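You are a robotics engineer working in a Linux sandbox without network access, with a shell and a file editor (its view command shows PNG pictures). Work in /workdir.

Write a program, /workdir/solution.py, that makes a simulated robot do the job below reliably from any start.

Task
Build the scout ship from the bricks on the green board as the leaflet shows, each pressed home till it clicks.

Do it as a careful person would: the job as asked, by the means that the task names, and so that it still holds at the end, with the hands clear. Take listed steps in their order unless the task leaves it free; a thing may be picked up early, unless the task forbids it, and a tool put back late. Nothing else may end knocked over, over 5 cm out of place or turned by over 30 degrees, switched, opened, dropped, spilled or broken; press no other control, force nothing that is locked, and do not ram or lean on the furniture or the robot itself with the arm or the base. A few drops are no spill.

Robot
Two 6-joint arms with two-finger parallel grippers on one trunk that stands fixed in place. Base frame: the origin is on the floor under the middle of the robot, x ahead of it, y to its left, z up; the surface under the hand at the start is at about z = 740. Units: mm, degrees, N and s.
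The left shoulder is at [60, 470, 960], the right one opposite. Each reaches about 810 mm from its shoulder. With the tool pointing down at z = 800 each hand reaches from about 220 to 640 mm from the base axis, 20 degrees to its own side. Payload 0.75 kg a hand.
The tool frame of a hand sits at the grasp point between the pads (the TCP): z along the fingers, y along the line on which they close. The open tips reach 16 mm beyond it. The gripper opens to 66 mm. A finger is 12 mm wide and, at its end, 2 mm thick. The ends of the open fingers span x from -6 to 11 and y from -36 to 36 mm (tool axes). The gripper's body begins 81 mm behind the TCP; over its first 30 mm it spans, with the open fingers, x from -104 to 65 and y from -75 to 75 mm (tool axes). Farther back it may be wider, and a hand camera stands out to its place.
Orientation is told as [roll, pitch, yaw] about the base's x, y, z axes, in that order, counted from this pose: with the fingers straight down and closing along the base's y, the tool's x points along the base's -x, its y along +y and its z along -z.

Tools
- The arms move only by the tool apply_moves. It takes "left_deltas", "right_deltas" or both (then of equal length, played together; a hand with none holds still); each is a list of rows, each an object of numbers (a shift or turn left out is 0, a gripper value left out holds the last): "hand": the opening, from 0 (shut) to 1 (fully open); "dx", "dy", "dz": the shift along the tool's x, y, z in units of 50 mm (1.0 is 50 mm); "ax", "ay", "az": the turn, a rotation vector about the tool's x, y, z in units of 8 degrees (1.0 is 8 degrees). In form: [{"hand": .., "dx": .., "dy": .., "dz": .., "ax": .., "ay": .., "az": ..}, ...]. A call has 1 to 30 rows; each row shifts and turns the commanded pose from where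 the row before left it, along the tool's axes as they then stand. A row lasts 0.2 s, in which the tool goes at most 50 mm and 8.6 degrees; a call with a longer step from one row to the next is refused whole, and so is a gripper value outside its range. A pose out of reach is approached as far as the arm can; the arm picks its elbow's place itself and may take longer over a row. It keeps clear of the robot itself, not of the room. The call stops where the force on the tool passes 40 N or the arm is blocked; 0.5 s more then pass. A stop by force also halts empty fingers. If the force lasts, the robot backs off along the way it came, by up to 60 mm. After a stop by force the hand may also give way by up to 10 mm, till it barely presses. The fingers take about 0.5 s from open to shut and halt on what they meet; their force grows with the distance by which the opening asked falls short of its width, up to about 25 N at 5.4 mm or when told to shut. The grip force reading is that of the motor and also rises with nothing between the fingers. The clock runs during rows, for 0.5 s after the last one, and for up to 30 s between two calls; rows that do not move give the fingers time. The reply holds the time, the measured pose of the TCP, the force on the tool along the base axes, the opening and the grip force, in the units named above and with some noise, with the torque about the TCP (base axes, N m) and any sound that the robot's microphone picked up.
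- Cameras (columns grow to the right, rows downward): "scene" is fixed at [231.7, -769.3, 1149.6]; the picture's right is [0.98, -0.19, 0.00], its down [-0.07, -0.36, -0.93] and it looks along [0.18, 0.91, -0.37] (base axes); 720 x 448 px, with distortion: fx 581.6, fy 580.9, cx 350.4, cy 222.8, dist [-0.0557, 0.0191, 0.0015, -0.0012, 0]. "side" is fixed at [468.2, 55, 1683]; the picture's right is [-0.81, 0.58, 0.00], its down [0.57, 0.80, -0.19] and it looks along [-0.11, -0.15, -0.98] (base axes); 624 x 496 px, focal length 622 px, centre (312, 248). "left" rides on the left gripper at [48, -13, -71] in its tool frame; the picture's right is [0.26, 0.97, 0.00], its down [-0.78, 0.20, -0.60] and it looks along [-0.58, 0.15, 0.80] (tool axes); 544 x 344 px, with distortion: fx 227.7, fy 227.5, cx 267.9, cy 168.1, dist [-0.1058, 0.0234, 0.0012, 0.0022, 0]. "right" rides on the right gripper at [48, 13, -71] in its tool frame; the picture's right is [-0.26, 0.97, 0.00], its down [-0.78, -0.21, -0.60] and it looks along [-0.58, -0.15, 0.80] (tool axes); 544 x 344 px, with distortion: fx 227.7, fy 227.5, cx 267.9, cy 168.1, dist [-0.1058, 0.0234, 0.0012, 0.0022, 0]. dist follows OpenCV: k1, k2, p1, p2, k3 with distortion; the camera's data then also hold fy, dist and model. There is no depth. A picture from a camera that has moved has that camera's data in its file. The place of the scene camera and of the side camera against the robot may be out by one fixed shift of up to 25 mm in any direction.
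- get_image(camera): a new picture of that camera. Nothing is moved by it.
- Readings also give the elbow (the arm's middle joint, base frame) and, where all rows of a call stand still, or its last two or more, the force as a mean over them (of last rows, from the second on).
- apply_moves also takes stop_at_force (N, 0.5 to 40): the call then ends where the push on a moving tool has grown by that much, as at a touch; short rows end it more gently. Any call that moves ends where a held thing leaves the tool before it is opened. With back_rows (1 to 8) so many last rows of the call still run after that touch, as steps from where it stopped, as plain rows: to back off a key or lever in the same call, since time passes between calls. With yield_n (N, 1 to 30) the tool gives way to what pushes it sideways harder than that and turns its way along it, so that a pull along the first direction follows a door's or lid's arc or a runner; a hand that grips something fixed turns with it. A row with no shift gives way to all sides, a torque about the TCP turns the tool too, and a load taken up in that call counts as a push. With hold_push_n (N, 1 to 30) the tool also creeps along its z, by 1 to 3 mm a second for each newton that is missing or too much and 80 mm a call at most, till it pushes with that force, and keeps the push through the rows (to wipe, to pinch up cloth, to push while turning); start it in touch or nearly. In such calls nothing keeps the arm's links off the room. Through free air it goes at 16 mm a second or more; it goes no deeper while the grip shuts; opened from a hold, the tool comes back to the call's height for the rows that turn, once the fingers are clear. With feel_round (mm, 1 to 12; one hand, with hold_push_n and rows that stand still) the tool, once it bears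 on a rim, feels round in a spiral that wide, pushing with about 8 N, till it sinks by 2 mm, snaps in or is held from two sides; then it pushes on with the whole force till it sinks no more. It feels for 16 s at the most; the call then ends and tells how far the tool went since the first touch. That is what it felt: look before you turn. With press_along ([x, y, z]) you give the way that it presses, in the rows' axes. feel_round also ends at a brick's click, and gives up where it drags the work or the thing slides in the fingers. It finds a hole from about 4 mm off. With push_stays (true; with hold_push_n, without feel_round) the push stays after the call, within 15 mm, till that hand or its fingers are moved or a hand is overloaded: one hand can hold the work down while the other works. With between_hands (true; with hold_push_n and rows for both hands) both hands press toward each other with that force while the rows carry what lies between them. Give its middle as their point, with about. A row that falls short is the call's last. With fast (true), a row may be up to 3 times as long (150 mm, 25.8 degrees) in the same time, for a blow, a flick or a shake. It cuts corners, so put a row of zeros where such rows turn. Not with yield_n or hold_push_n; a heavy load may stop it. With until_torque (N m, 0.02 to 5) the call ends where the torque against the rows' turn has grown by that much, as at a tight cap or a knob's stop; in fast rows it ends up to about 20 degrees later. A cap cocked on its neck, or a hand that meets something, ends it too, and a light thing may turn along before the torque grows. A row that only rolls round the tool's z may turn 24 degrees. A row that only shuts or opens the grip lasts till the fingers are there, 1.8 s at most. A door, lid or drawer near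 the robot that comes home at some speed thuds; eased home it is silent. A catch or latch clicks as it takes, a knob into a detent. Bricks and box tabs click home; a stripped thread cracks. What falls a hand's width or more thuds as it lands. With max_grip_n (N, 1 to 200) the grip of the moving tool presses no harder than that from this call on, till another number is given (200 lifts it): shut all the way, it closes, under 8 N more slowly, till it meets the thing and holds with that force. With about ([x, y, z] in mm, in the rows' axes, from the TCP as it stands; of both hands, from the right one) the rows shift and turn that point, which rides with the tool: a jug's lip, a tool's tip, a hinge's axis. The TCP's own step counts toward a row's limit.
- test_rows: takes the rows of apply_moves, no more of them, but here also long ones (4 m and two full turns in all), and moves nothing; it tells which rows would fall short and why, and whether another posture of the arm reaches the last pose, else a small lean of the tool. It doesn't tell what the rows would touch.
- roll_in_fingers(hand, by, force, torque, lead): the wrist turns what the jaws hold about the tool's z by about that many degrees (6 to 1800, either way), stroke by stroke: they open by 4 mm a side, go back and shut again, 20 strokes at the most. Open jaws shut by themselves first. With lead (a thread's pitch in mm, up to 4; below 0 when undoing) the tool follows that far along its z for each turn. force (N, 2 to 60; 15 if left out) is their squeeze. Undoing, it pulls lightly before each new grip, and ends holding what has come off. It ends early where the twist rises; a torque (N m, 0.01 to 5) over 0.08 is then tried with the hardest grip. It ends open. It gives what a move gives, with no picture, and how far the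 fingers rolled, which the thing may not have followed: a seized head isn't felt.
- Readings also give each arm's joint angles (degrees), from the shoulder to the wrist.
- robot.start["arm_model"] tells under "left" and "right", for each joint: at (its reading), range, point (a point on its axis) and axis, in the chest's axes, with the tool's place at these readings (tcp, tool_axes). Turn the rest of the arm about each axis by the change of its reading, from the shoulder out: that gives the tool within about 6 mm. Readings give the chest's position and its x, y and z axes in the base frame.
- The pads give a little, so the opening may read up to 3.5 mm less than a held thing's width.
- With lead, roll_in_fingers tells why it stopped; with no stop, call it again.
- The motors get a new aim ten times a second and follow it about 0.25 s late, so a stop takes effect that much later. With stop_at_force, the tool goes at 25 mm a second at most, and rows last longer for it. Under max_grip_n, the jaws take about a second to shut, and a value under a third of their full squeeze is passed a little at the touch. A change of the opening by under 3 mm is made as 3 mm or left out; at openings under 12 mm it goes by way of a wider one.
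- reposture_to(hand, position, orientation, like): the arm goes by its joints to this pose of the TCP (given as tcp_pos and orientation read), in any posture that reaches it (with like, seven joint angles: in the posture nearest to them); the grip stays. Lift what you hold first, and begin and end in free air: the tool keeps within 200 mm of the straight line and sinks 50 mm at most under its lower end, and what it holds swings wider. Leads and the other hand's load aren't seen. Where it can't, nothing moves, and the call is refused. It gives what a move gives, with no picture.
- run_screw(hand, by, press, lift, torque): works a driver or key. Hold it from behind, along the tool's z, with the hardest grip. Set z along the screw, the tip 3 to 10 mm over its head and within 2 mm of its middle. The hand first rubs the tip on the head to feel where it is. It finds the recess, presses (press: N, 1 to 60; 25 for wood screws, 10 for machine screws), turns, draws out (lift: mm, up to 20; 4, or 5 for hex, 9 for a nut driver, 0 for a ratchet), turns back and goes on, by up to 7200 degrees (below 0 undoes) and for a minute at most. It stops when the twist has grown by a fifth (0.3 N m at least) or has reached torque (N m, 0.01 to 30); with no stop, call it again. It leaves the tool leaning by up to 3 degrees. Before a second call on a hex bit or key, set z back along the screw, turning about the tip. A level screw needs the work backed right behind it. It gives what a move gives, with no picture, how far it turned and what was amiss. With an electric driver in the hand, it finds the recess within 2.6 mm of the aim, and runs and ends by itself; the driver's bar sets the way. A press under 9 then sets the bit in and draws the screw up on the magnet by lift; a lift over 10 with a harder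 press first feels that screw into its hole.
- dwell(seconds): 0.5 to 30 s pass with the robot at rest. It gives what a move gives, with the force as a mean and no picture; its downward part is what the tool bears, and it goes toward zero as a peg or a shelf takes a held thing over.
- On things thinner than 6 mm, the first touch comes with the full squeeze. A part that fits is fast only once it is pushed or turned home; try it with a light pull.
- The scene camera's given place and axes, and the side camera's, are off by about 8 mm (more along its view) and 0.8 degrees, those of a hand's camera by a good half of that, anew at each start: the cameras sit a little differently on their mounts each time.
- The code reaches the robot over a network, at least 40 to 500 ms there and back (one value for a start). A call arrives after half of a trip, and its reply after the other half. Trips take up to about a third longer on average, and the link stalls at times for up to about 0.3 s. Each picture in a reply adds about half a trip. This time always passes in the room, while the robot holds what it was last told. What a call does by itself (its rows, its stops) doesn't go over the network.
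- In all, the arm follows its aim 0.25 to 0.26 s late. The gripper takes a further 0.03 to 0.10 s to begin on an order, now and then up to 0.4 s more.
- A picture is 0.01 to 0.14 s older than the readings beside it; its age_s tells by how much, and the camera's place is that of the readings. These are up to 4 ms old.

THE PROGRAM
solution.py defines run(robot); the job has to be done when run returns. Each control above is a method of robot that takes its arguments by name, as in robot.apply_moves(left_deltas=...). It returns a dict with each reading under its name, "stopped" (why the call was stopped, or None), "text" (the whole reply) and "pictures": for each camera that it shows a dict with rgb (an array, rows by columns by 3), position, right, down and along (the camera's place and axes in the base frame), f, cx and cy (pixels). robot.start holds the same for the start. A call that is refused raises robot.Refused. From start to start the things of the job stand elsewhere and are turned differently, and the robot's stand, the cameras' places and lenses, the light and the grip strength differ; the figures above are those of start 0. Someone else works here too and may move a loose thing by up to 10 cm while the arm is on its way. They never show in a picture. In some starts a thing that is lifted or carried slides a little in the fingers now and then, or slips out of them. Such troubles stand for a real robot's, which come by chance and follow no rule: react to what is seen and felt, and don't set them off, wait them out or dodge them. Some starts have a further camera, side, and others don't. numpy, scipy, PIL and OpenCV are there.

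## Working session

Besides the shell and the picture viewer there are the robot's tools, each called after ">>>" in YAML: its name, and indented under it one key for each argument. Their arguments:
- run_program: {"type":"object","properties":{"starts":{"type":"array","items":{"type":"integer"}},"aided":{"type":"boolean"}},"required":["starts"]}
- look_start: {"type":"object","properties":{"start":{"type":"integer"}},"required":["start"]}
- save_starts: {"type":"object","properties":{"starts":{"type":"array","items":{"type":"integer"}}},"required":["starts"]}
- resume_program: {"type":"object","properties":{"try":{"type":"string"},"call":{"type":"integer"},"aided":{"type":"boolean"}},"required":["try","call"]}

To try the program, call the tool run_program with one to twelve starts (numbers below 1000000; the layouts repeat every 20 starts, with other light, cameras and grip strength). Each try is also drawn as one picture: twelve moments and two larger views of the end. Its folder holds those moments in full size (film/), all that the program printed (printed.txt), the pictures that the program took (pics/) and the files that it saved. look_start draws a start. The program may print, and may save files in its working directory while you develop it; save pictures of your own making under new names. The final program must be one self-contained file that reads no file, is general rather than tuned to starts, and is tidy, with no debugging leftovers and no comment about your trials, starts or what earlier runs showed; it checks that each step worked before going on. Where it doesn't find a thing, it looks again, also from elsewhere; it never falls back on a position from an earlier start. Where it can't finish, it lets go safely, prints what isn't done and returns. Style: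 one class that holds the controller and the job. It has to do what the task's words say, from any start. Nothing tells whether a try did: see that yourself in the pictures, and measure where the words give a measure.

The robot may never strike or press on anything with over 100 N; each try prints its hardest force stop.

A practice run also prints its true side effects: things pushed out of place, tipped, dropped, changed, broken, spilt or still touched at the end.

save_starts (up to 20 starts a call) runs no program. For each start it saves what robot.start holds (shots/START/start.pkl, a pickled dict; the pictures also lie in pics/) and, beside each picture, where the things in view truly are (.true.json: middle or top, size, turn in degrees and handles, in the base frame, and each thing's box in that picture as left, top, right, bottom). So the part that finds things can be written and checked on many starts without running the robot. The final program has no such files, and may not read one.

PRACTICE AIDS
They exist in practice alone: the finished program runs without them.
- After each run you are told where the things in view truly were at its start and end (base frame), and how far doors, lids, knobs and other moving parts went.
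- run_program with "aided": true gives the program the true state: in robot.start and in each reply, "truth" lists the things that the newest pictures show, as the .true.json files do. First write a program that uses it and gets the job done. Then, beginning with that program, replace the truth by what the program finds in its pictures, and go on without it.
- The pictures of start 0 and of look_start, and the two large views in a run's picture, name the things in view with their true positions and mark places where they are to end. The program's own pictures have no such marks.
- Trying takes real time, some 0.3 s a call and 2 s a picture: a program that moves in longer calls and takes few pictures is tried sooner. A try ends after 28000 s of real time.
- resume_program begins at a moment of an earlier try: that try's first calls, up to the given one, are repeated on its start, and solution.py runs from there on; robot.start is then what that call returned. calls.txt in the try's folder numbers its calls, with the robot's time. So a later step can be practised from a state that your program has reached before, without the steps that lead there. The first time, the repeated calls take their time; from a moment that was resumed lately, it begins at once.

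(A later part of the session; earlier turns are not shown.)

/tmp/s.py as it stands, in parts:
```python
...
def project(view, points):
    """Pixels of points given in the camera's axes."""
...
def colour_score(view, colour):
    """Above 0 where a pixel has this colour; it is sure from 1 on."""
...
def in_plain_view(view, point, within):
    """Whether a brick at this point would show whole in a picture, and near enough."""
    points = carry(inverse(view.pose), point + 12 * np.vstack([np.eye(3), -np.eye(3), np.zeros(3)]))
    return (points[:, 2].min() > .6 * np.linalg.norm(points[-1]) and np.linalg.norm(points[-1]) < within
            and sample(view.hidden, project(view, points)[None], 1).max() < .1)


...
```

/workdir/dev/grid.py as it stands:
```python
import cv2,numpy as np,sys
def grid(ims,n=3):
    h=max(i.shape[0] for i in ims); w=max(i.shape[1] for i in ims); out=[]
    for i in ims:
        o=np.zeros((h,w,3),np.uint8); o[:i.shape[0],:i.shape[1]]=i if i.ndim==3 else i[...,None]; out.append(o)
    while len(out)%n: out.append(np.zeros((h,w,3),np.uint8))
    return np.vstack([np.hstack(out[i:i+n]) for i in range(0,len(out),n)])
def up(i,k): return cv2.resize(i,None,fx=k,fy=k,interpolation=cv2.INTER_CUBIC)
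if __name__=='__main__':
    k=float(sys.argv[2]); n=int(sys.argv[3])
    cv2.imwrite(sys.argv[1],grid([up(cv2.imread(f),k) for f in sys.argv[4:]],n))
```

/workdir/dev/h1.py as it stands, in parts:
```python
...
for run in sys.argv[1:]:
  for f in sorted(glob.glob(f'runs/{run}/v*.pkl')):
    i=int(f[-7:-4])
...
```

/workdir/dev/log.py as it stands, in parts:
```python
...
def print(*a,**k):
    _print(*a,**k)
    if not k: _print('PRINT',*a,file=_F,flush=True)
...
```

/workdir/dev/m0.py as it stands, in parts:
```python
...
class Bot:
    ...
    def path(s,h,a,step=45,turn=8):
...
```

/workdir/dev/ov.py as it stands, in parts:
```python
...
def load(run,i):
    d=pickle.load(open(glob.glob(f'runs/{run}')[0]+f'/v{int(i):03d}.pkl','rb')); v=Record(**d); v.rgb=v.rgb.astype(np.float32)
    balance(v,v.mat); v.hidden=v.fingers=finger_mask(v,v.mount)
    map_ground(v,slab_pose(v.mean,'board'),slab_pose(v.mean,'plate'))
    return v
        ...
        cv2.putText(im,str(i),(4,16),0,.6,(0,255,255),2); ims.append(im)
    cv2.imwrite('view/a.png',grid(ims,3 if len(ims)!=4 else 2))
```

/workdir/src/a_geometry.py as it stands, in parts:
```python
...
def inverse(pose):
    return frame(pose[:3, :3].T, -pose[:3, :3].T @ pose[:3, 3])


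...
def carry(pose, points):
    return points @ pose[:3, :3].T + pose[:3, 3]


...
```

>>> run_program:
  starts: [81,82,84,85,89,91,92,98,103,119,110,115]

```text
start 81: the program ran to its end; ended at 417 s after 245 calls; force stops 0; side effects: none; picture: runs/047_start81/film.png
truly, at the start (base frame, mm): grey base plate middle [331.0, -110.0, 750.0], turned -89.0 degrees; white two-by-four brick middle [256.0, -66.0, 748.0], turned -87.0 degrees; yellow two-by-two brick middle [277.0, 87.0, 753.0], turned -19.0 degrees; orange two-by-two sloped brick middle [436.0, -183.0, 754.0], turned 158.0 degrees; blue two-by-two sloped brick middle [350.0, 140.0, 746.0], turned 96.0 degrees; blue two-by-two sloped brick middle [428.0, -78.0, 754.0], turned -95.0 degrees; white two-by-three brick middle [360.0, -6.0, 754.0], turned 146.0 degrees; black two-by-two sloped brick middle [335.0, -217.0, 754.0], turned 72.0 degrees; red two-by-two sloped brick middle [375.0, -181.0, 754.0], turned 141.0 degrees; purple two-by-two brick middle [306.0, 40.0, 754.0], turned -86.0 degrees; building board middle [380.0, -110.0, 744.0], turned -90.0 degrees; scout ship leaflet middle [656.0, -58.0, 873.0], turned -79.0 degrees
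truly, at the end (base frame, mm): grey base plate middle [331.0, -110.0, 750.0], turned -89.0 degrees; white two-by-four brick middle [256.0, -66.0, 748.0], turned -87.0 degrees; yellow two-by-two brick middle [277.0, 87.0, 753.0], turned -19.0 degrees; orange two-by-two sloped brick middle [436.0, -183.0, 754.0], turned 158.0 degrees; blue two-by-two sloped brick middle [350.0, 140.0, 746.0], turned 96.0 degrees; blue two-by-two sloped brick middle [428.0, -78.0, 754.0], turned -95.0 degrees; white two-by-three brick middle [360.0, -6.0, 754.0], turned 146.0 degrees; black two-by-two sloped brick middle [335.0, -217.0, 754.0], turned 72.0 degrees; red two-by-two sloped brick middle [375.0, -181.0, 754.0], turned 141.0 degrees; building board middle [380.0, -110.0, 744.0], turned -90.0 degrees; purple two-by-two brick middle [306.0, 40.0, 754.0], turned -86.0 degrees
no white brick of the right kind was found
Not done: these bricks are not built in: white, yellow, orange, blue, blue, white, black, red.

start 82: the program ran to its end; ended at 1703 s after 931 calls; force stops 0; side effects: none; picture: runs/047_start82/film.png
truly, at the start (base frame, mm): grey base plate middle [425.0, 24.0, 750.0], turned 160.0 degrees; white two-by-four brick middle [509.0, -129.0, 754.0], turned -116.0 degrees; yellow two-by-two brick middle [347.0, 171.0, 746.0], turned -168.0 degrees; orange two-by-two sloped brick middle [417.0, -52.0, 754.0], turned 127.0 degrees; blue two-by-two sloped brick middle [438.0, 262.0, 746.0], turned -82.0 degrees; blue two-by-two sloped brick middle [530.0, 55.0, 754.0], turned 64.0 degrees; white two-by-three brick middle [405.0, -116.0, 754.0], turned -88.0 degrees; black two-by-two sloped brick middle [468.0, 104.0, 754.0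], turned 90.0 degrees; red two-by-two sloped brick middle [535.0, -31.0, 754.0], turned 133.0 degrees; building board middle [480.0, -10.0, 744.0], turned -90.0 degrees; purple two-by-two brick middle [406.0, 140.0, 754.0], turned -86.0 degrees; scout ship leaflet middle [759.0, 8.0, 873.0], turned -85.0 degrees
truly, at the end (base frame, mm): grey base plate middle [424.0, 26.0, 750.0], turned 160.0 degrees; white two-by-four brick middle [409.0, 32.0, 757.0], turned 160.0 degrees; yellow two-by-two brick middle [432.0, 24.0, 757.0], turned -20.0 degrees; orange two-by-two sloped brick middle [447.0, 18.0, 757.0], turned -20.0 degrees; blue two-by-two sloped brick middle [404.0, 17.0, 757.0], turned -110.0 degrees; blue two-by-two sloped brick middle [415.0, 47.0, 757.0], turned 70.0 degrees; white two-by-three brick middle [328.0, -1.0, 746.0], turned -60.0 degrees; black two-by-two sloped brick middle [468.0, 104.0, 754.0], turned 90.0 degrees; red two-by-two sloped brick middle [535.0, -31.0, 754.0], turned 133.0 degrees; building board middle [480.0, -10.0, 744.0], turned -90.0 degrees; purple two-by-two brick middle [406.0, 141.0, 754.0], turned -86.0 degrees; scout ship leaflet middle [759.0, 8.0, 873.0], turned -85.0 degrees
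white brick: the fingers didn't close squarely on the white brick
white brick: the fingers didn't close squarely on the white brick
white brick: it can't be gripped where it lies
white brick: the fingers didn't close squarely on the white brick
white brick: the fingers didn't close squarely on the white brick
white brick: it can't be gripped where it lies
abort
EXC

start 84: the program ran to its end; ended at 871 s after 677 calls; force stops 0; side effects: none; picture: runs/047_start84/film.png
truly, at the start (base frame, mm): grey base plate middle [332.0, -123.0, 750.0], turned -88.0 degrees; white two-by-four brick middle [257.0, -106.0, 748.0], turned 83.0 degrees; yellow two-by-two brick middle [346.0, 133.0, 746.0], turned 146.0 degrees; orange two-by-two sloped brick middle [363.0, -38.0, 754.0], turned -56.0 degrees; blue two-by-two sloped brick middle [296.0, 100.0, 746.0], turned 74.0 degrees; blue two-by-two sloped brick middle [428.0, -196.0, 754.0], turned 31.0 degrees; white two-by-three brick middle [261.0, -153.0, 749.0], turned 109.0 degrees; black two-by-two sloped brick middle [279.0, -50.0, 754.0], turned -36.0 degrees; red two-by-two sloped brick middle [324.0, -55.0, 754.0], turned 3.0 degrees; building board middle [381.0, -123.0, 744.0], turned -90.0 degrees; scout ship leaflet middle [634.0, -158.0, 873.0], turned -83.0 degrees; purple two-by-two brick middle [306.0, 27.0, 754.0], turned -86.0 degrees
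truly, at the end (base frame, mm): grey base plate middle [332.0, -126.0, 750.0], turned -90.0 degrees; white two-by-four brick middle [332.0, -142.0, 757.0], turned 90.0 degrees; yellow two-by-two brick middle [332.0, -118.0, 757.0], turned 180.0 degrees; orange two-by-two sloped brick middle [332.0, -102.0, 757.0], turned 89.0 degrees; blue two-by-two sloped brick middle [348.0, -142.0, 757.0], turned -1.0 degrees; blue two-by-two sloped brick middle [316.0, -142.0, 757.0], turned 180.0 degrees; white two-by-three brick middle [332.0, -146.0, 766.0], turned 90.0 degrees; black two-by-two sloped brick middle [332.0, -126.0, 766.0], turned 89.0 degrees; red two-by-two sloped brick middle [332.0, -150.0, 776.0], turned 90.0 degrees; building board middle [382.0, -122.0, 744.0], turned -90.0 degrees; scout ship leaflet middle [634.0, -158.0, 873.0], turned -83.0 degrees
yellow brick: it has come off its seat
The scout ship is built.

start 85: the program ran to its end; ended at 680 s after 524 calls; force stops 3, the hardest at 45 N; side effects: none; picture: runs/047_start85/film.png
truly, at the start (base frame, mm): grey base plate middle [381.0, 40.0, 750.0], turned -89.0 degrees; white two-by-four brick middle [445.0, -78.0, 754.0], turned 59.0 degrees; yellow two-by-two brick middle [280.0, 163.0, 746.0], turned -129.0 degrees; orange two-by-two sloped brick middle [490.0, 46.0, 754.0], turned -144.0 degrees; blue two-by-two sloped brick middle [449.0, 231.0, 754.0], turned -35.0 degrees; blue two-by-two sloped brick middle [408.0, 122.0, 754.0], turned 105.0 degrees; white two-by-three brick middle [308.0, 75.0, 749.0], turned 127.0 degrees; black two-by-two sloped brick middle [459.0, 145.0, 754.0], turned 95.0 degrees; red two-by-two sloped brick middle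 [446.0, 16.0, 754.0], turned -49.0 degrees; building board middle [430.0, 40.0, 744.0], turned -90.0 degrees; purple two-by-two brick middle [356.0, 190.0, 754.0], turned -86.0 degrees; scout ship leaflet middle [686.0, 138.0, 873.0], turned -81.0 degrees
truly, at the end (base frame, mm): grey base plate middle [381.0, 37.0, 750.0], turned -87.0 degrees; white two-by-four brick middle [382.0, 21.0, 757.0], turned -87.0 degrees; yellow two-by-two brick middle [381.0, 45.0, 757.0], turned -87.0 degrees; orange two-by-two sloped brick middle [380.0, 61.0, 757.0], turned 92.0 degrees; blue two-by-two sloped brick middle [398.0, 22.0, 757.0], turned 2.0 degrees; blue two-by-two sloped brick middle [366.0, 20.0, 757.0], turned -178.0 degrees; white two-by-three brick middle [382.0, 17.0, 766.0], turned -88.0 degrees; black two-by-two sloped brick middle [381.0, 37.0, 766.0], turned 93.0 degrees; red two-by-two sloped brick middle [382.0, 13.0, 776.0], turned 92.0 degrees; purple two-by-two brick middle [356.0, 190.0, 754.0], turned -86.0 degrees
The scout ship is built.

start 89: the program ran to its end; ended at 609 s after 409 calls; force stops 0; side effects: none; picture: runs/047_start89/film.png
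truly, at the start (base frame, mm): grey base plate middle [416.0, 116.0, 750.0], turned 161.0 degrees; white two-by-four brick middle [458.0, -17.0, 754.0], turned -91.0 degrees; yellow two-by-two brick middle [473.0, 215.0, 754.0], turned 149.0 degrees; orange two-by-two sloped brick middle [515.0, 5.0, 754.0], turned 125.0 degrees; blue two-by-two sloped brick middle [507.0, 262.0, 754.0], turned 12.0 degrees; blue two-by-two sloped brick middle [453.0, 47.0, 754.0], turned -122.0 degrees; white two-by-three brick middle [405.0, -16.0, 754.0], turned -88.0 degrees; black two-by-two sloped brick middle [509.0, 195.0, 754.0], turned 95.0 degrees; red two-by-two sloped brick middle [493.0, 47.0, 754.0], turned 147.0 degrees; building board middle [480.0, 90.0, 744.0], turned -90.0 degrees; purple two-by-two brick middle [406.0, 241.0, 754.0], turned -86.0 degrees
truly, at the end (base frame, mm): grey base plate middle [414.0, 118.0, 750.0], turned 163.0 degrees; white two-by-four brick middle [399.0, 123.0, 757.0], turned 163.0 degrees; yellow two-by-two brick middle [422.0, 116.0, 757.0], turned 73.0 degrees; orange two-by-two sloped brick middle [437.0, 111.0, 757.0], turned -17.0 degrees; blue two-by-two sloped brick middle [394.0, 107.0, 757.0], turned -107.0 degrees; blue two-by-two sloped brick middle [403.0, 138.0, 757.0], turned 73.0 degrees; white two-by-three brick middle [395.0, 124.0, 766.0], turned 163.0 degrees; black two-by-two sloped brick middle [414.0, 118.0, 766.0], turned -17.0 degrees; red two-by-two sloped brick middle [391.0, 125.0, 776.0], turned -17.0 degrees; purple two-by-two brick middle [406.0, 241.0, 754.0], turned -86.0 degrees; building board middle [480.0, 90.0, 744.0], turned -90.0 degrees
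The scout ship is built.

start 91: the program ran to its end; ended at 833 s after 649 calls; force stops 2, the hardest at 45 N; side effects: none; picture: runs/047_start91/film.png
truly, at the start (base frame, mm): grey base plate middle [387.0, 13.0, 750.0], turned 178.0 degrees; white two-by-four brick middle [327.0, -167.0, 754.0], turned 73.0 degrees; yellow two-by-two brick middle [379.0, 164.0, 746.0], turned -8.0 degrees; orange two-by-two sloped brick middle [440.0, -143.0, 754.0], turned 78.0 degrees; blue two-by-two sloped brick middle [531.0, 67.0, 754.0], turned -60.0 degrees; blue two-by-two sloped brick middle [480.0, -137.0, 754.0], turned -118.0 degrees; white two-by-three brick middle [317.0, -50.0, 751.0], turned -55.0 degrees; black two-by-two sloped brick middle [458.0, -173.0, 754.0], turned -8.0 degrees; red two-by-two sloped brick middle [483.0, -94.0, 754.0], turned -162.0 degrees; purple two-by-two brick middle [356.0, 90.0, 754.0], turned -86.0 degrees; building board middle [430.0, -60.0, 744.0], turned -90.0 degrees; scout ship leaflet middle [699.0, -146.0, 873.0], turned -99.0 degrees
truly, at the end (base frame, mm): grey base plate middle [373.0, 4.0, 750.0], turned 179.0 degrees; white two-by-four brick middle [357.0, 5.0, 757.0], turned 179.0 degrees; yellow two-by-two brick middle [381.0, 4.0, 757.0], turned 179.0 degrees; orange two-by-two sloped brick middle [397.0, 4.0, 757.0], turned -1.0 degrees; blue two-by-two sloped brick middle [357.0, 21.0, 757.0], turned 89.0 degrees; blue two-by-two sloped brick middle [357.0, -11.0, 757.0], turned -91.0 degrees; white two-by-three brick middle [353.0, 5.0, 766.0], turned 179.0 degrees; black two-by-two sloped brick middle [373.0, 4.0, 766.0], turned -1.0 degrees; red two-by-two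 sloped brick middle [349.0, 5.0, 776.0], turned -1.0 degrees; purple two-by-two brick middle [356.0, 91.0, 754.0], turned -86.0 degrees
orange brick: the fingers didn't close squarely on the orange brick
The scout ship is built.

start 92: the program ran to its end; ended at 645 s after 493 calls; force stops 0; side effects: none; picture: runs/047_start92/film.png
truly, at the start (base frame, mm): grey base plate middle [393.0, 37.0, 750.0], turned -89.0 degrees; white two-by-four brick middle [454.0, -58.0, 754.0], turned -78.0 degrees; yellow two-by-two brick middle [363.0, 239.0, 751.0], turned -153.0 degrees; orange two-by-two sloped brick middle [411.0, 117.0, 754.0], turned 162.0 degrees; blue two-by-two sloped brick middle [444.0, 280.0, 746.0], turned -84.0 degrees; blue two-by-two sloped brick middle [377.0, 102.0, 754.0], turned -76.0 degrees; white two-by-three brick middle [310.0, 12.0, 746.0], turned 68.0 degrees; black two-by-two sloped brick middle [448.0, 149.0, 754.0], turned -171.0 degrees; red two-by-two sloped brick middle [457.0, 3.0, 754.0], turned 74.0 degrees; building board middle [442.0, 37.0, 744.0], turned -90.0 degrees; purple two-by-two brick middle [368.0, 187.0, 754.0], turned -86.0 degrees; scout ship leaflet middle [691.0, 0.0, 873.0], turned -92.0 degrees
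truly, at the end (base frame, mm): grey base plate middle [388.0, 28.0, 750.0], turned -88.0 degrees; white two-by-four brick middle [389.0, 12.0, 757.0], turned -88.0 degrees; yellow two-by-two brick middle [388.0, 36.0, 757.0], turned -178.0 degrees; orange two-by-two sloped brick middle [387.0, 52.0, 757.0], turned 92.0 degrees; blue two-by-two sloped brick middle [405.0, 13.0, 757.0], turned 2.0 degrees; blue two-by-two sloped brick middle [373.0, 12.0, 757.0], turned -178.0 degrees; white two-by-three brick middle [389.0, 8.0, 766.0], turned -88.0 degrees; black two-by-two sloped brick middle [388.0, 28.0, 766.0], turned 93.0 degrees; red two-by-two sloped brick middle [389.0, 4.0, 776.0], turned 92.0 degrees; purple two-by-two brick middle [368.0, 186.0, 754.0], turned -86.0 degrees
The scout ship is built.

start 98: the program ran to its end; ended at 782 s after 637 calls; force stops 1, the hardest at 42 N; side effects: none; picture: runs/047_start98/film.png
truly, at the start (base frame, mm): grey base plate middle [341.0, -37.0, 750.0], turned -14.0 degrees; white two-by-four brick middle [358.0, -217.0, 754.0], turned -91.0 degrees; yellow two-by-two brick middle [302.0, 144.0, 746.0], turned 110.0 degrees; orange two-by-two sloped brick middle [442.0, -155.0, 754.0], turned -28.0 degrees; blue two-by-two sloped brick middle [427.0, 139.0, 746.0], turned 12.0 degrees; blue two-by-two sloped brick middle [330.0, -127.0, 754.0], turned 52.0 degrees; white two-by-three brick middle [302.0, -182.0, 754.0], turned -25.0 degrees; black two-by-two sloped brick middle [409.0, -5.0, 754.0], turned 95.0 degrees; red two-by-two sloped brick middle [394.0, -189.0, 754.0], turned 24.0 degrees; purple two-by-two brick middle [306.0, 40.0, 754.0], turned -86.0 degrees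; building board middle [380.0, -110.0, 744.0], turned -90.0 degrees; scout ship leaflet middle [657.0, -133.0, 873.0], turned -103.0 degrees
truly, at the end (base frame, mm): grey base plate middle [341.0, -31.0, 750.0], turned -16.0 degrees; white two-by-four brick middle [326.0, -26.0, 757.0], turned -16.0 degrees; yellow two-by-two brick middle [349.0, -33.0, 757.0], turned -106.0 degrees; orange two-by-two sloped brick middle [364.0, -38.0, 757.0], turned -16.0 degrees; blue two-by-two sloped brick middle [321.0, -42.0, 757.0], turned -106.0 degrees; blue two-by-two sloped brick middle [330.0, -11.0, 757.0], turned 74.0 degrees; white two-by-three brick middle [322.0, -25.0, 766.0], turned 164.0 degrees; black two-by-two sloped brick middle [341.0, -31.0, 766.0], turned -16.0 degrees; red two-by-two sloped brick middle [318.0, -24.0, 776.0], turned -16.0 degrees; building board middle [380.0, -110.0, 744.0], turned -90.0 degrees; purple two-by-two brick middle [306.0, 41.0, 754.0], turned -86.0 degrees
yellow brick: the right hand was stopped on its way
orange brick: the orange brick doesn't get over its seat
blue brick: the blue brick can't be built in as it sits in the fingers
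The scout ship is built.

start 103: the program ran to its end; ended at 656 s after 510 calls; force stops 1, the hardest at 40 N; side effects: none; picture: runs/047_start103/film.png
truly, at the start (base frame, mm): grey base plate middle [431.0, -10.0, 750.0], turned -89.0 degrees; white two-by-four brick middle [458.0, -117.0, 754.0], turned -91.0 degrees; yellow two-by-two brick middle [476.0, 173.0, 754.0], turned -170.0 degrees; orange two-by-two sloped brick middle [509.0, -9.0, 754.0], turned 88.0 degrees; blue two-by-two sloped brick middle [577.0, 124.0, 754.0], turned 55.0 degrees; blue two-by-two sloped brick middle [515.0, -42.0, 754.0], turned -132.0 degrees; white two-by-three brick middle [368.0, -68.0, 751.0], turned 3.0 degrees; black two-by-two sloped brick middle [394.0, 85.0, 754.0], turned -128.0 degrees; red two-by-two sloped brick middle [457.0, 66.0, 754.0], turned -37.0 degrees; purple two-by-two brick middle [406.0, 140.0, 754.0], turned -86.0 degrees; building board middle [480.0, -10.0, 744.0], turned -90.0 degrees
truly, at the end (base frame, mm): grey base plate middle [419.0, -10.0, 750.0], turned -88.0 degrees; white two-by-four brick middle [420.0, -26.0, 757.0], turned -88.0 degrees; yellow two-by-two brick middle [419.0, -2.0, 757.0], turned 2.0 degrees; orange two-by-two sloped brick middle [418.0, 14.0, 757.0], turned 92.0 degrees; blue two-by-two sloped brick middle [436.0, -26.0, 757.0], turned 2.0 degrees; blue two-by-two sloped brick middle [404.0, -27.0, 757.0], turned -178.0 degrees; white two-by-three brick middle [420.0, -30.0, 766.0], turned 92.0 degrees; black two-by-two sloped brick middle [419.0, -10.0, 766.0], turned 92.0 degrees; red two-by-two sloped brick middle [420.0, -34.0, 776.0], turned 92.0 degrees;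 purple two-by-two brick middle [406.0, 140.0, 754.0], turned -86.0 degrees
orange brick: the orange brick isn't where it was
The scout ship is built.

start 119: the program ran to its end; ended at 658 s after 470 calls; force stops 0; side effects: none; picture: runs/047_start119/film.png
truly, at the start (base frame, mm): grey base plate middle [381.0, -10.0, 750.0], turned -89.0 degrees; white two-by-four brick middle [345.0, -106.0, 754.0], turned 160.0 degrees; yellow two-by-two brick middle [369.0, 200.0, 746.0], turned -105.0 degrees; orange two-by-two sloped brick middle [461.0, 59.0, 754.0], turned 55.0 degrees; blue two-by-two sloped brick middle [395.0, 241.0, 746.0], turned -51.0 degrees; blue two-by-two sloped brick middle [418.0, 62.0, 754.0], turned -114.0 degrees; white two-by-three brick middle [311.0, 7.0, 749.0], turned -129.0 degrees; black two-by-two sloped brick middle [439.0, -124.0, 754.0], turned -89.0 degrees; red two-by-two sloped brick middle [466.0, -23.0, 754.0], turned -178.0 degrees; building board middle [430.0, -10.0, 744.0], turned -90.0 degrees; purple two-by-two brick middle [356.0, 141.0, 754.0], turned -86.0 degrees; scout ship leaflet middle [702.0, -68.0, 873.0], turned -98.0 degrees
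truly, at the end (base frame, mm): grey base plate middle [377.0, -21.0, 750.0], turned -90.0 degrees; white two-by-four brick middle [377.0, -37.0, 757.0], turned -90.0 degrees; yellow two-by-two brick middle [378.0, -13.0, 757.0], turned -90.0 degrees; orange two-by-two sloped brick middle [378.0, 3.0, 757.0], turned 90.0 degrees; blue two-by-two sloped brick middle [393.0, -37.0, 757.0], turned 0.0 degrees; blue two-by-two sloped brick middle [361.0, -37.0, 757.0], turned 180.0 degrees; white two-by-three brick middle [377.0, -41.0, 766.0], turned -90.0 degrees; black two-by-two sloped brick middle [377.0, -21.0, 767.0], turned 90.0 degrees; red two-by-two sloped brick middle [377.0, -45.0, 776.0], turned 90.0 degrees; purple two-by-two brick middle [356.0, 140.0, 754.0], turned -86.0 degrees
The scout ship is built.

start 110: the program ran to its end; ended at 796 s after 613 calls; force stops 0; side effects: none; picture: runs/047_start110/film.png
truly, at the start (base frame, mm): grey base plate middle [378.0, -1.0, 750.0], turned 142.0 degrees; white two-by-four brick middle [457.0, -156.0, 754.0], turned 41.0 degrees; yellow two-by-two brick middle [313.0, 130.0, 748.0], turned 7.0 degrees; orange two-by-two sloped brick middle [399.0, -118.0, 754.0], turned -39.0 degrees; blue two-by-two sloped brick middle [426.0, 176.0, 746.0], turned 66.0 degrees; blue two-by-two sloped brick middle [428.0, -74.0, 754.0], turned -114.0 degrees; white two-by-three brick middle [355.0, -166.0, 754.0], turned -88.0 degrees; black two-by-two sloped brick middle [336.0, -80.0, 754.0], turned 138.0 degrees; red two-by-two sloped brick middle [377.0, -77.0, 754.0], turned -146.0 degrees; building board middle [430.0, -60.0, 744.0], turned -90.0 degrees; purple two-by-two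 brick middle [356.0, 90.0, 754.0], turned -86.0 degrees; scout ship leaflet middle [664.0, -113.0, 873.0], turned -88.0 degrees
truly, at the end (base frame, mm): grey base plate middle [374.0, 3.0, 750.0], turned 142.0 degrees; white two-by-four brick middle [361.0, 13.0, 757.0], turned -38.0 degrees; yellow two-by-two brick middle [380.0, -2.0, 757.0], turned -128.0 degrees; orange two-by-two sloped brick middle [393.0, -12.0, 757.0], turned -38.0 degrees; blue two-by-two sloped brick middle [351.0, 0.0, 757.0], turned -128.0 degrees; blue two-by-two sloped brick middle [371.0, 26.0, 757.0], turned 52.0 degrees; white two-by-three brick middle [358.0, 15.0, 766.0], turned 142.0 degrees; black two-by-two sloped brick middle [374.0, 3.0, 766.0], turned -38.0 degrees; red two-by-two sloped brick middle [355.0, 18.0, 776.0], turned -38.0 degrees; purple two-by-two brick middle [356.0, 91.0, 754.0], turned -86.0 degrees; building board middle [430.0, -59.0, 744.0], turned -90.0 degrees
blue brick: the left hand was stopped on its way
black brick: the right hand was stopped on its way
The scout ship is built.

start 115: the program ran to its end; ended at 1110 s after 781 calls; force stops 0; side effects: none; picture: runs/047_start115/film.png
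truly, at the start (base frame, mm): grey base plate middle [407.0, -71.0, 750.0], turned -38.0 degrees; white two-by-four brick middle [462.0, -176.0, 754.0], turned 31.0 degrees; yellow two-by-two brick middle [412.0, 188.0, 746.0], turned 35.0 degrees; orange two-by-two sloped brick middle [509.0, -59.0, 754.0], turned 88.0 degrees; blue two-by-two sloped brick middle [463.0, 90.0, 754.0], turned -83.0 degrees; blue two-by-two sloped brick middle [519.0, -107.0, 754.0], turned -101.0 degrees; white two-by-three brick middle [474.0, 32.0, 754.0], turned -151.0 degrees; black two-by-two sloped brick middle [422.0, 50.0, 754.0], turned 11.0 degrees; red two-by-two sloped brick middle [512.0, -143.0, 754.0], turned -92.0 degrees; purple two-by-two brick middle [406.0, 90.0, 754.0], turned -86.0 degrees; building board middle [480.0, -60.0, 744.0], turned -90.0 degrees
truly, at the end (base frame, mm): grey base plate middle [422.0, -36.0, 750.0], turned -34.0 degrees; white two-by-four brick middle [409.0, -27.0, 757.0], turned -34.0 degrees; yellow two-by-two brick middle [429.0, -40.0, 757.0], turned 146.0 degrees; orange two-by-two sloped brick middle [442.0, -49.0, 757.0], turned -34.0 degrees; blue two-by-two sloped brick middle [400.0, -40.0, 757.0], turned -124.0 degrees; blue two-by-two sloped brick middle [418.0, -14.0, 757.0], turned 56.0 degrees; white two-by-three brick middle [405.0, -25.0, 766.0], turned 146.0 degrees; black two-by-two sloped brick middle [422.0, -36.0, 766.0], turned -34.0 degrees; red two-by-two sloped brick middle [402.0, -23.0, 776.0], turned -34.0 degrees; purple two-by-two brick middle [407.0, 92.0, 754.0], turned -86.0 degrees
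orange brick: the orange brick can't be built in as it sits in the fingers
The scout ship is built.
```

```bash
cd /workdir && grep -n "fit \|=====" runs/047_start81/o.txt | head -30 | cut -c1-90; cat > dev/near.py <<'E'
"""near.py run x y z [max] : crops of the logged views that show a point"""
import sys; sys.path.insert(0,'dev')
from ov import *
run=sys.argv[1]; p=np.array(sys.argv[2:5],float); lo=int(sys.argv[5]) if len(sys.argv)>5 else 0; ims=[]; ids=[]
for f in sorted(glob.glob(f'runs/{run}/v*.pkl')):
    i=int(f[-7:-4])
    if i<lo: continue
    v=load(run,i)
    if not in_plain_view(v,p,260): continue
    c=project(v,carry(inverse(v.pose),p)[None])[0]
    im=cv2.getRectSubPix(v.rgb.astype(np.uint8)[:,:,::-1].copy(),(80,70),tuple(map(float,c))); im=up(im,3).copy()
    sc=cv2.getRectSubPix(colour_score(v,'white').astype(np.float32),(80,70),tuple(map(float,c)))
    sc=up(np.repeat(np.clip(128+127*sc,0,255).astype(np.uint8)[...,None],3,2),3)
    cv2.putText(im,str(i),(4,16),0,.6,(0,0,255),2); ims.append(np.hstack([im,sc])); ids.append(i)
    if len(ims)==12: break
print(ids); cv2.imwrite('view/a.png',grid(ims,3))
E
python3 dev/near.py 047_start81 258 -66 746
```

```text
20:===== white [-16.   0.   0.] t=55
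23:  fit white [259.49 -63.21 747.76] (5, True, 90, -88)
25:  fit white [259.63 -63.09 747.8 ] (13, True, 90, -87)
29:  fit white [363.62  -8.02 753.13] (159, True, 0, 145)
38:  fit white [257.88 -62.07 747.97] (22, True, 90, 93)
[4, 5, 7, 8, 10, 12, 14, 15, 16, 17, 25, 26]
```

View /workdir/view/a.png

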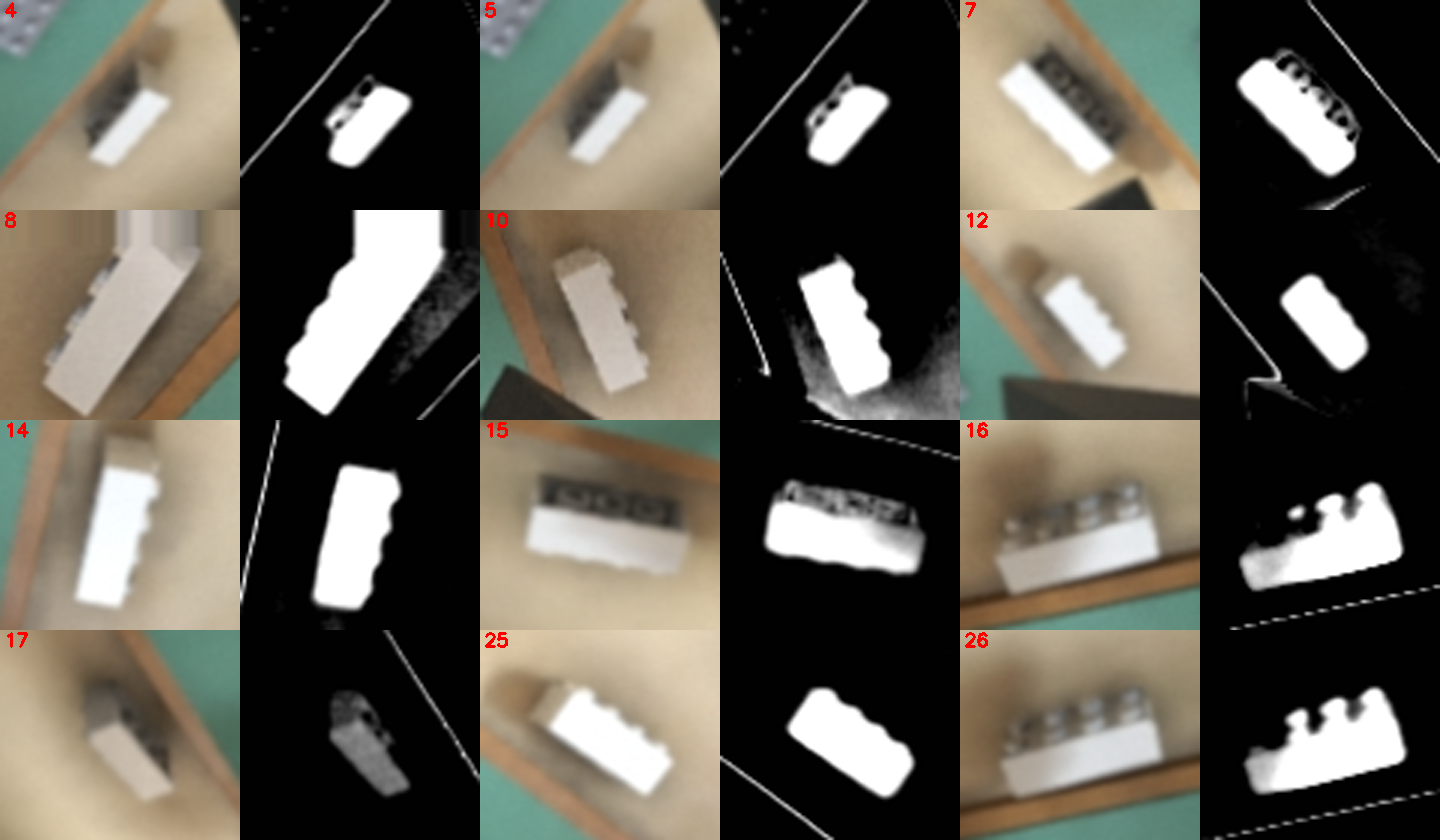

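```bash
cd /workdir && sed -n 1,125p src/b_vision.py
```

```text
# ---------------------------------------------------------------- pictures

MAT_COLOUR = np.array([.70, 1., .865])


def make_view(picture, hand, joints, opening):
    focal = np.array([picture["f"], picture.get("fy", picture["f"])], float)
    return Record(hand=hand, joints=joints, opening=opening, rgb=picture["rgb"].astype(np.float32), focal=focal,
                  centre=np.array([picture["cx"], picture["cy"]], float) - .5,
                  lens=np.array(picture.get("dist", np.zeros(5)), float))


def project(view, points):
    """Pixels of points given in the camera's axes."""
    depth = np.maximum(points[..., 2], 1.)
    x, y = points[..., 0] / depth, points[..., 1] / depth
    r = np.minimum(x * x + y * y, 4)
    k1, k2, p1, p2, k3 = view.lens
    gain = 1 + r * (k1 + r * (k2 + r * k3))
    bent = np.stack([x * gain + 2 * p1 * x * y + p2 * (r + 2 * x * x),
                     y * gain + 2 * p2 * x * y + p1 * (r + 2 * y * y)], -1)
    return bent * view.focal + view.centre


def sight_lines(view, pixels):
    """Unit directions, in the camera's axes, of pixels."""
    flat = ((pixels - view.centre) / view.focal).reshape(-1, 1, 2)
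    flat = cv2.undistortPoints(flat, np.eye(3), view.lens).reshape(pixels.shape)
    return unit(np.concatenate([flat, np.ones_like(flat[..., :1])], -1))


def sample(image, pixels, outside=None):
    places = pixels.reshape(-1, pixels.shape[-2], 2).astype(np.float32)
    border = dict(borderMode=cv2.BORDER_REPLICATE) if outside is None else dict(borderValue=outside)
    return cv2.remap(image, places, None, cv2.INTER_LINEAR, **border).reshape(pixels.shape[:-1] + image.shape[2:])


def mat_colour(rgb):
    """Colour of the greenest large patch of a picture, and the share of the picture that it covers."""
    smooth = cv2.blur(rgb, (5, 5))[::2, ::2].reshape(-1, 3)
    lit = smooth[smooth[:, 1] > 45]
    if len(lit) < 500:
        return MAT_COLOUR * 128, 0.
    green = np.log(lit + 5) @ [-.75, 1, -.25]
    patch = green > np.percentile(green, 96) - .1
    return np.median(lit[patch], 0), patch.sum() / len(smooth) * (np.median(green[patch]) > .08)


def balance(view, mat):
    """Adds maps of redness, blueness, greenness, greyness and brightness, freed of the camera's colour cast."""
    level = np.log(cv2.GaussianBlur(view.rgb, (0, 0), .6) * (MAT_COLOUR / mat).astype(np.float32) + .05)
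    view.red, view.blue = level[..., 0] - level[..., 1], level[..., 2] - level[..., 1]
    view.green = -.75 * view.red - .25 * view.blue
    view.grey = -np.maximum(view.green, view.red - view.blue - .05)
    view.bright = level.max(-1)
    view.glaring = (view.rgb[..., 0] > 245) & (view.rgb[..., 2] < 225)
    view.tones = 100 * np.log(cv2.GaussianBlur(view.rgb, (0, 0), .5) + 25)
    view.ridges = ridge_maps(view.tones, 5)
    on_mat = (np.abs(view.green - .27) < .06) & (np.abs(view.blue + .13) < .1)
    if on_mat.sum() > 2000:
        view.bright -= np.median(view.bright[on_mat])


def cover(mask, view, points, margin=2):
    """Paints the outline of a convex body (camera axes) into a mask."""
    outline = cv2.convexHull(np.round(np.clip(project(view, points), -3000, 3000)).astype(np.int32))
    cv2.fillConvexPoly(mask, outline, 1)
    if margin:
        cv2.polylines(mask, [outline], True, 1, 2 * margin)


def paint_slab(mask, view, seen, half, value=1):
    """Paints a flat rectangle into a mask, as far as it lies in front of the camera."""
    pixels = np.stack(np.meshgrid(*[np.arange(0., size, 2) + .5 for size in mask.shape[::-1]]), -1)
    eye, lines = inverse(seen)[:3, 3], sight_lines(view, pixels) @ seen[:3, :3]
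    inside = box_distance(eye + lines * eye[2] / np.maximum(-lines[..., 2:], 1e-6), half) < 0
    mask[cv2.resize(inside.astype(np.uint8), mask.shape[::-1]) > 0] = value


def finger_mask(view, mount):
    mask = np.zeros(view.rgb.shape[:2], np.float32)
    for side in (-1, 1):
        cover(mask, view, carry(inverse(mount), finger_points(view.opening, side, (0, 40, 80))))
        knuckle = np.array([[x, side * (view.opening / 2 + y), z]
                            for x, y, z in product((-30, 0, 22), (8, 38), (-32, -50, -75))])
        cover(mask, view, carry(inverse(mount), knuckle))
    return mask


def edge_pixels(view, seen, edges):
    """Pixels of edge samples and their normals, which point away from the body."""
    pixels = project(view, carry(seen, edges.points))
    along = unit(project(view, carry(seen, edges.points + .2 * edges.along)) - pixels)
    normals = along[:, ::-1] * [1, -1]
    outward = project(view, carry(seen, edges.points + .2 * edges.outward)) - pixels
    return pixels, normals * np.where((outward * normals).sum(1) < 0, -1, 1)[:, None]


def strongest_step(image, pixels, normals, reach):
    """Offset and size of the best edge along each normal: a fall of a plain map, any change of a colour one."""
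    offsets = np.arange(-reach - 1.5, reach + 1.51, .5)
    across = normals[:, None, None, ::-1] * [1, -1] * np.array([-1., 0., 1.])[:, None]
    profile = sample(image, pixels[:, None, None] + offsets[:, None, None] * normals[:, None, None] + across).mean(2)
    fall = profile[:, :-4] - profile[:, 4:]
    if fall.ndim == 3:
        fall = np.linalg.norm(fall, axis=-1)
    best, rows = fall[:, 1:-1].argmax(1) + 1, np.arange(len(fall))
    before, peak, after = fall[rows, best - 1], fall[rows, best], fall[rows, best + 1]
    fine = np.clip((before - after) / np.minimum(before - 2 * peak + after, -1e-6), -1, 1) / 4
    return offsets[best + 2] + fine, peak * (peak >= np.maximum(before, after))


def edge_terms(view, image, seen, edges, reach, least, hidden):
    """Normal equations for a step of the pose `seen` (thing in camera) that lays its edges on the picture's."""
    pixels, normals = edge_pixels(view, seen, edges)
    offsets, strength = strongest_step(image, pixels, normals, reach)
    free = sample(hidden, np.stack([pixels, pixels + (offsets + 2)[:, None] * normals,
                                    pixels + (offsets - 2)[:, None] * normals]), 1).max(0) < .1
    free &= edges.weight > 0
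    nudges = np.concatenate([np.broadcast_to(np.eye(3)[:, None], (3, len(pixels), 3)),
                             np.radians(np.cross(np.eye(3)[:, None], edges.points))])
    slopes = ((project(view, carry(seen, edges.points + .01 * nudges)) - pixels) * normals).sum(-1).T / .01
    found = free & (strength > least)
    weights = found * edges.weight / (1 + (offsets / (.4 * reach)) ** 2) ** 2
    return Record(matrix=slopes.T @ (slopes * weights[:, None]), vector=slopes.T @ (weights * offsets),
```

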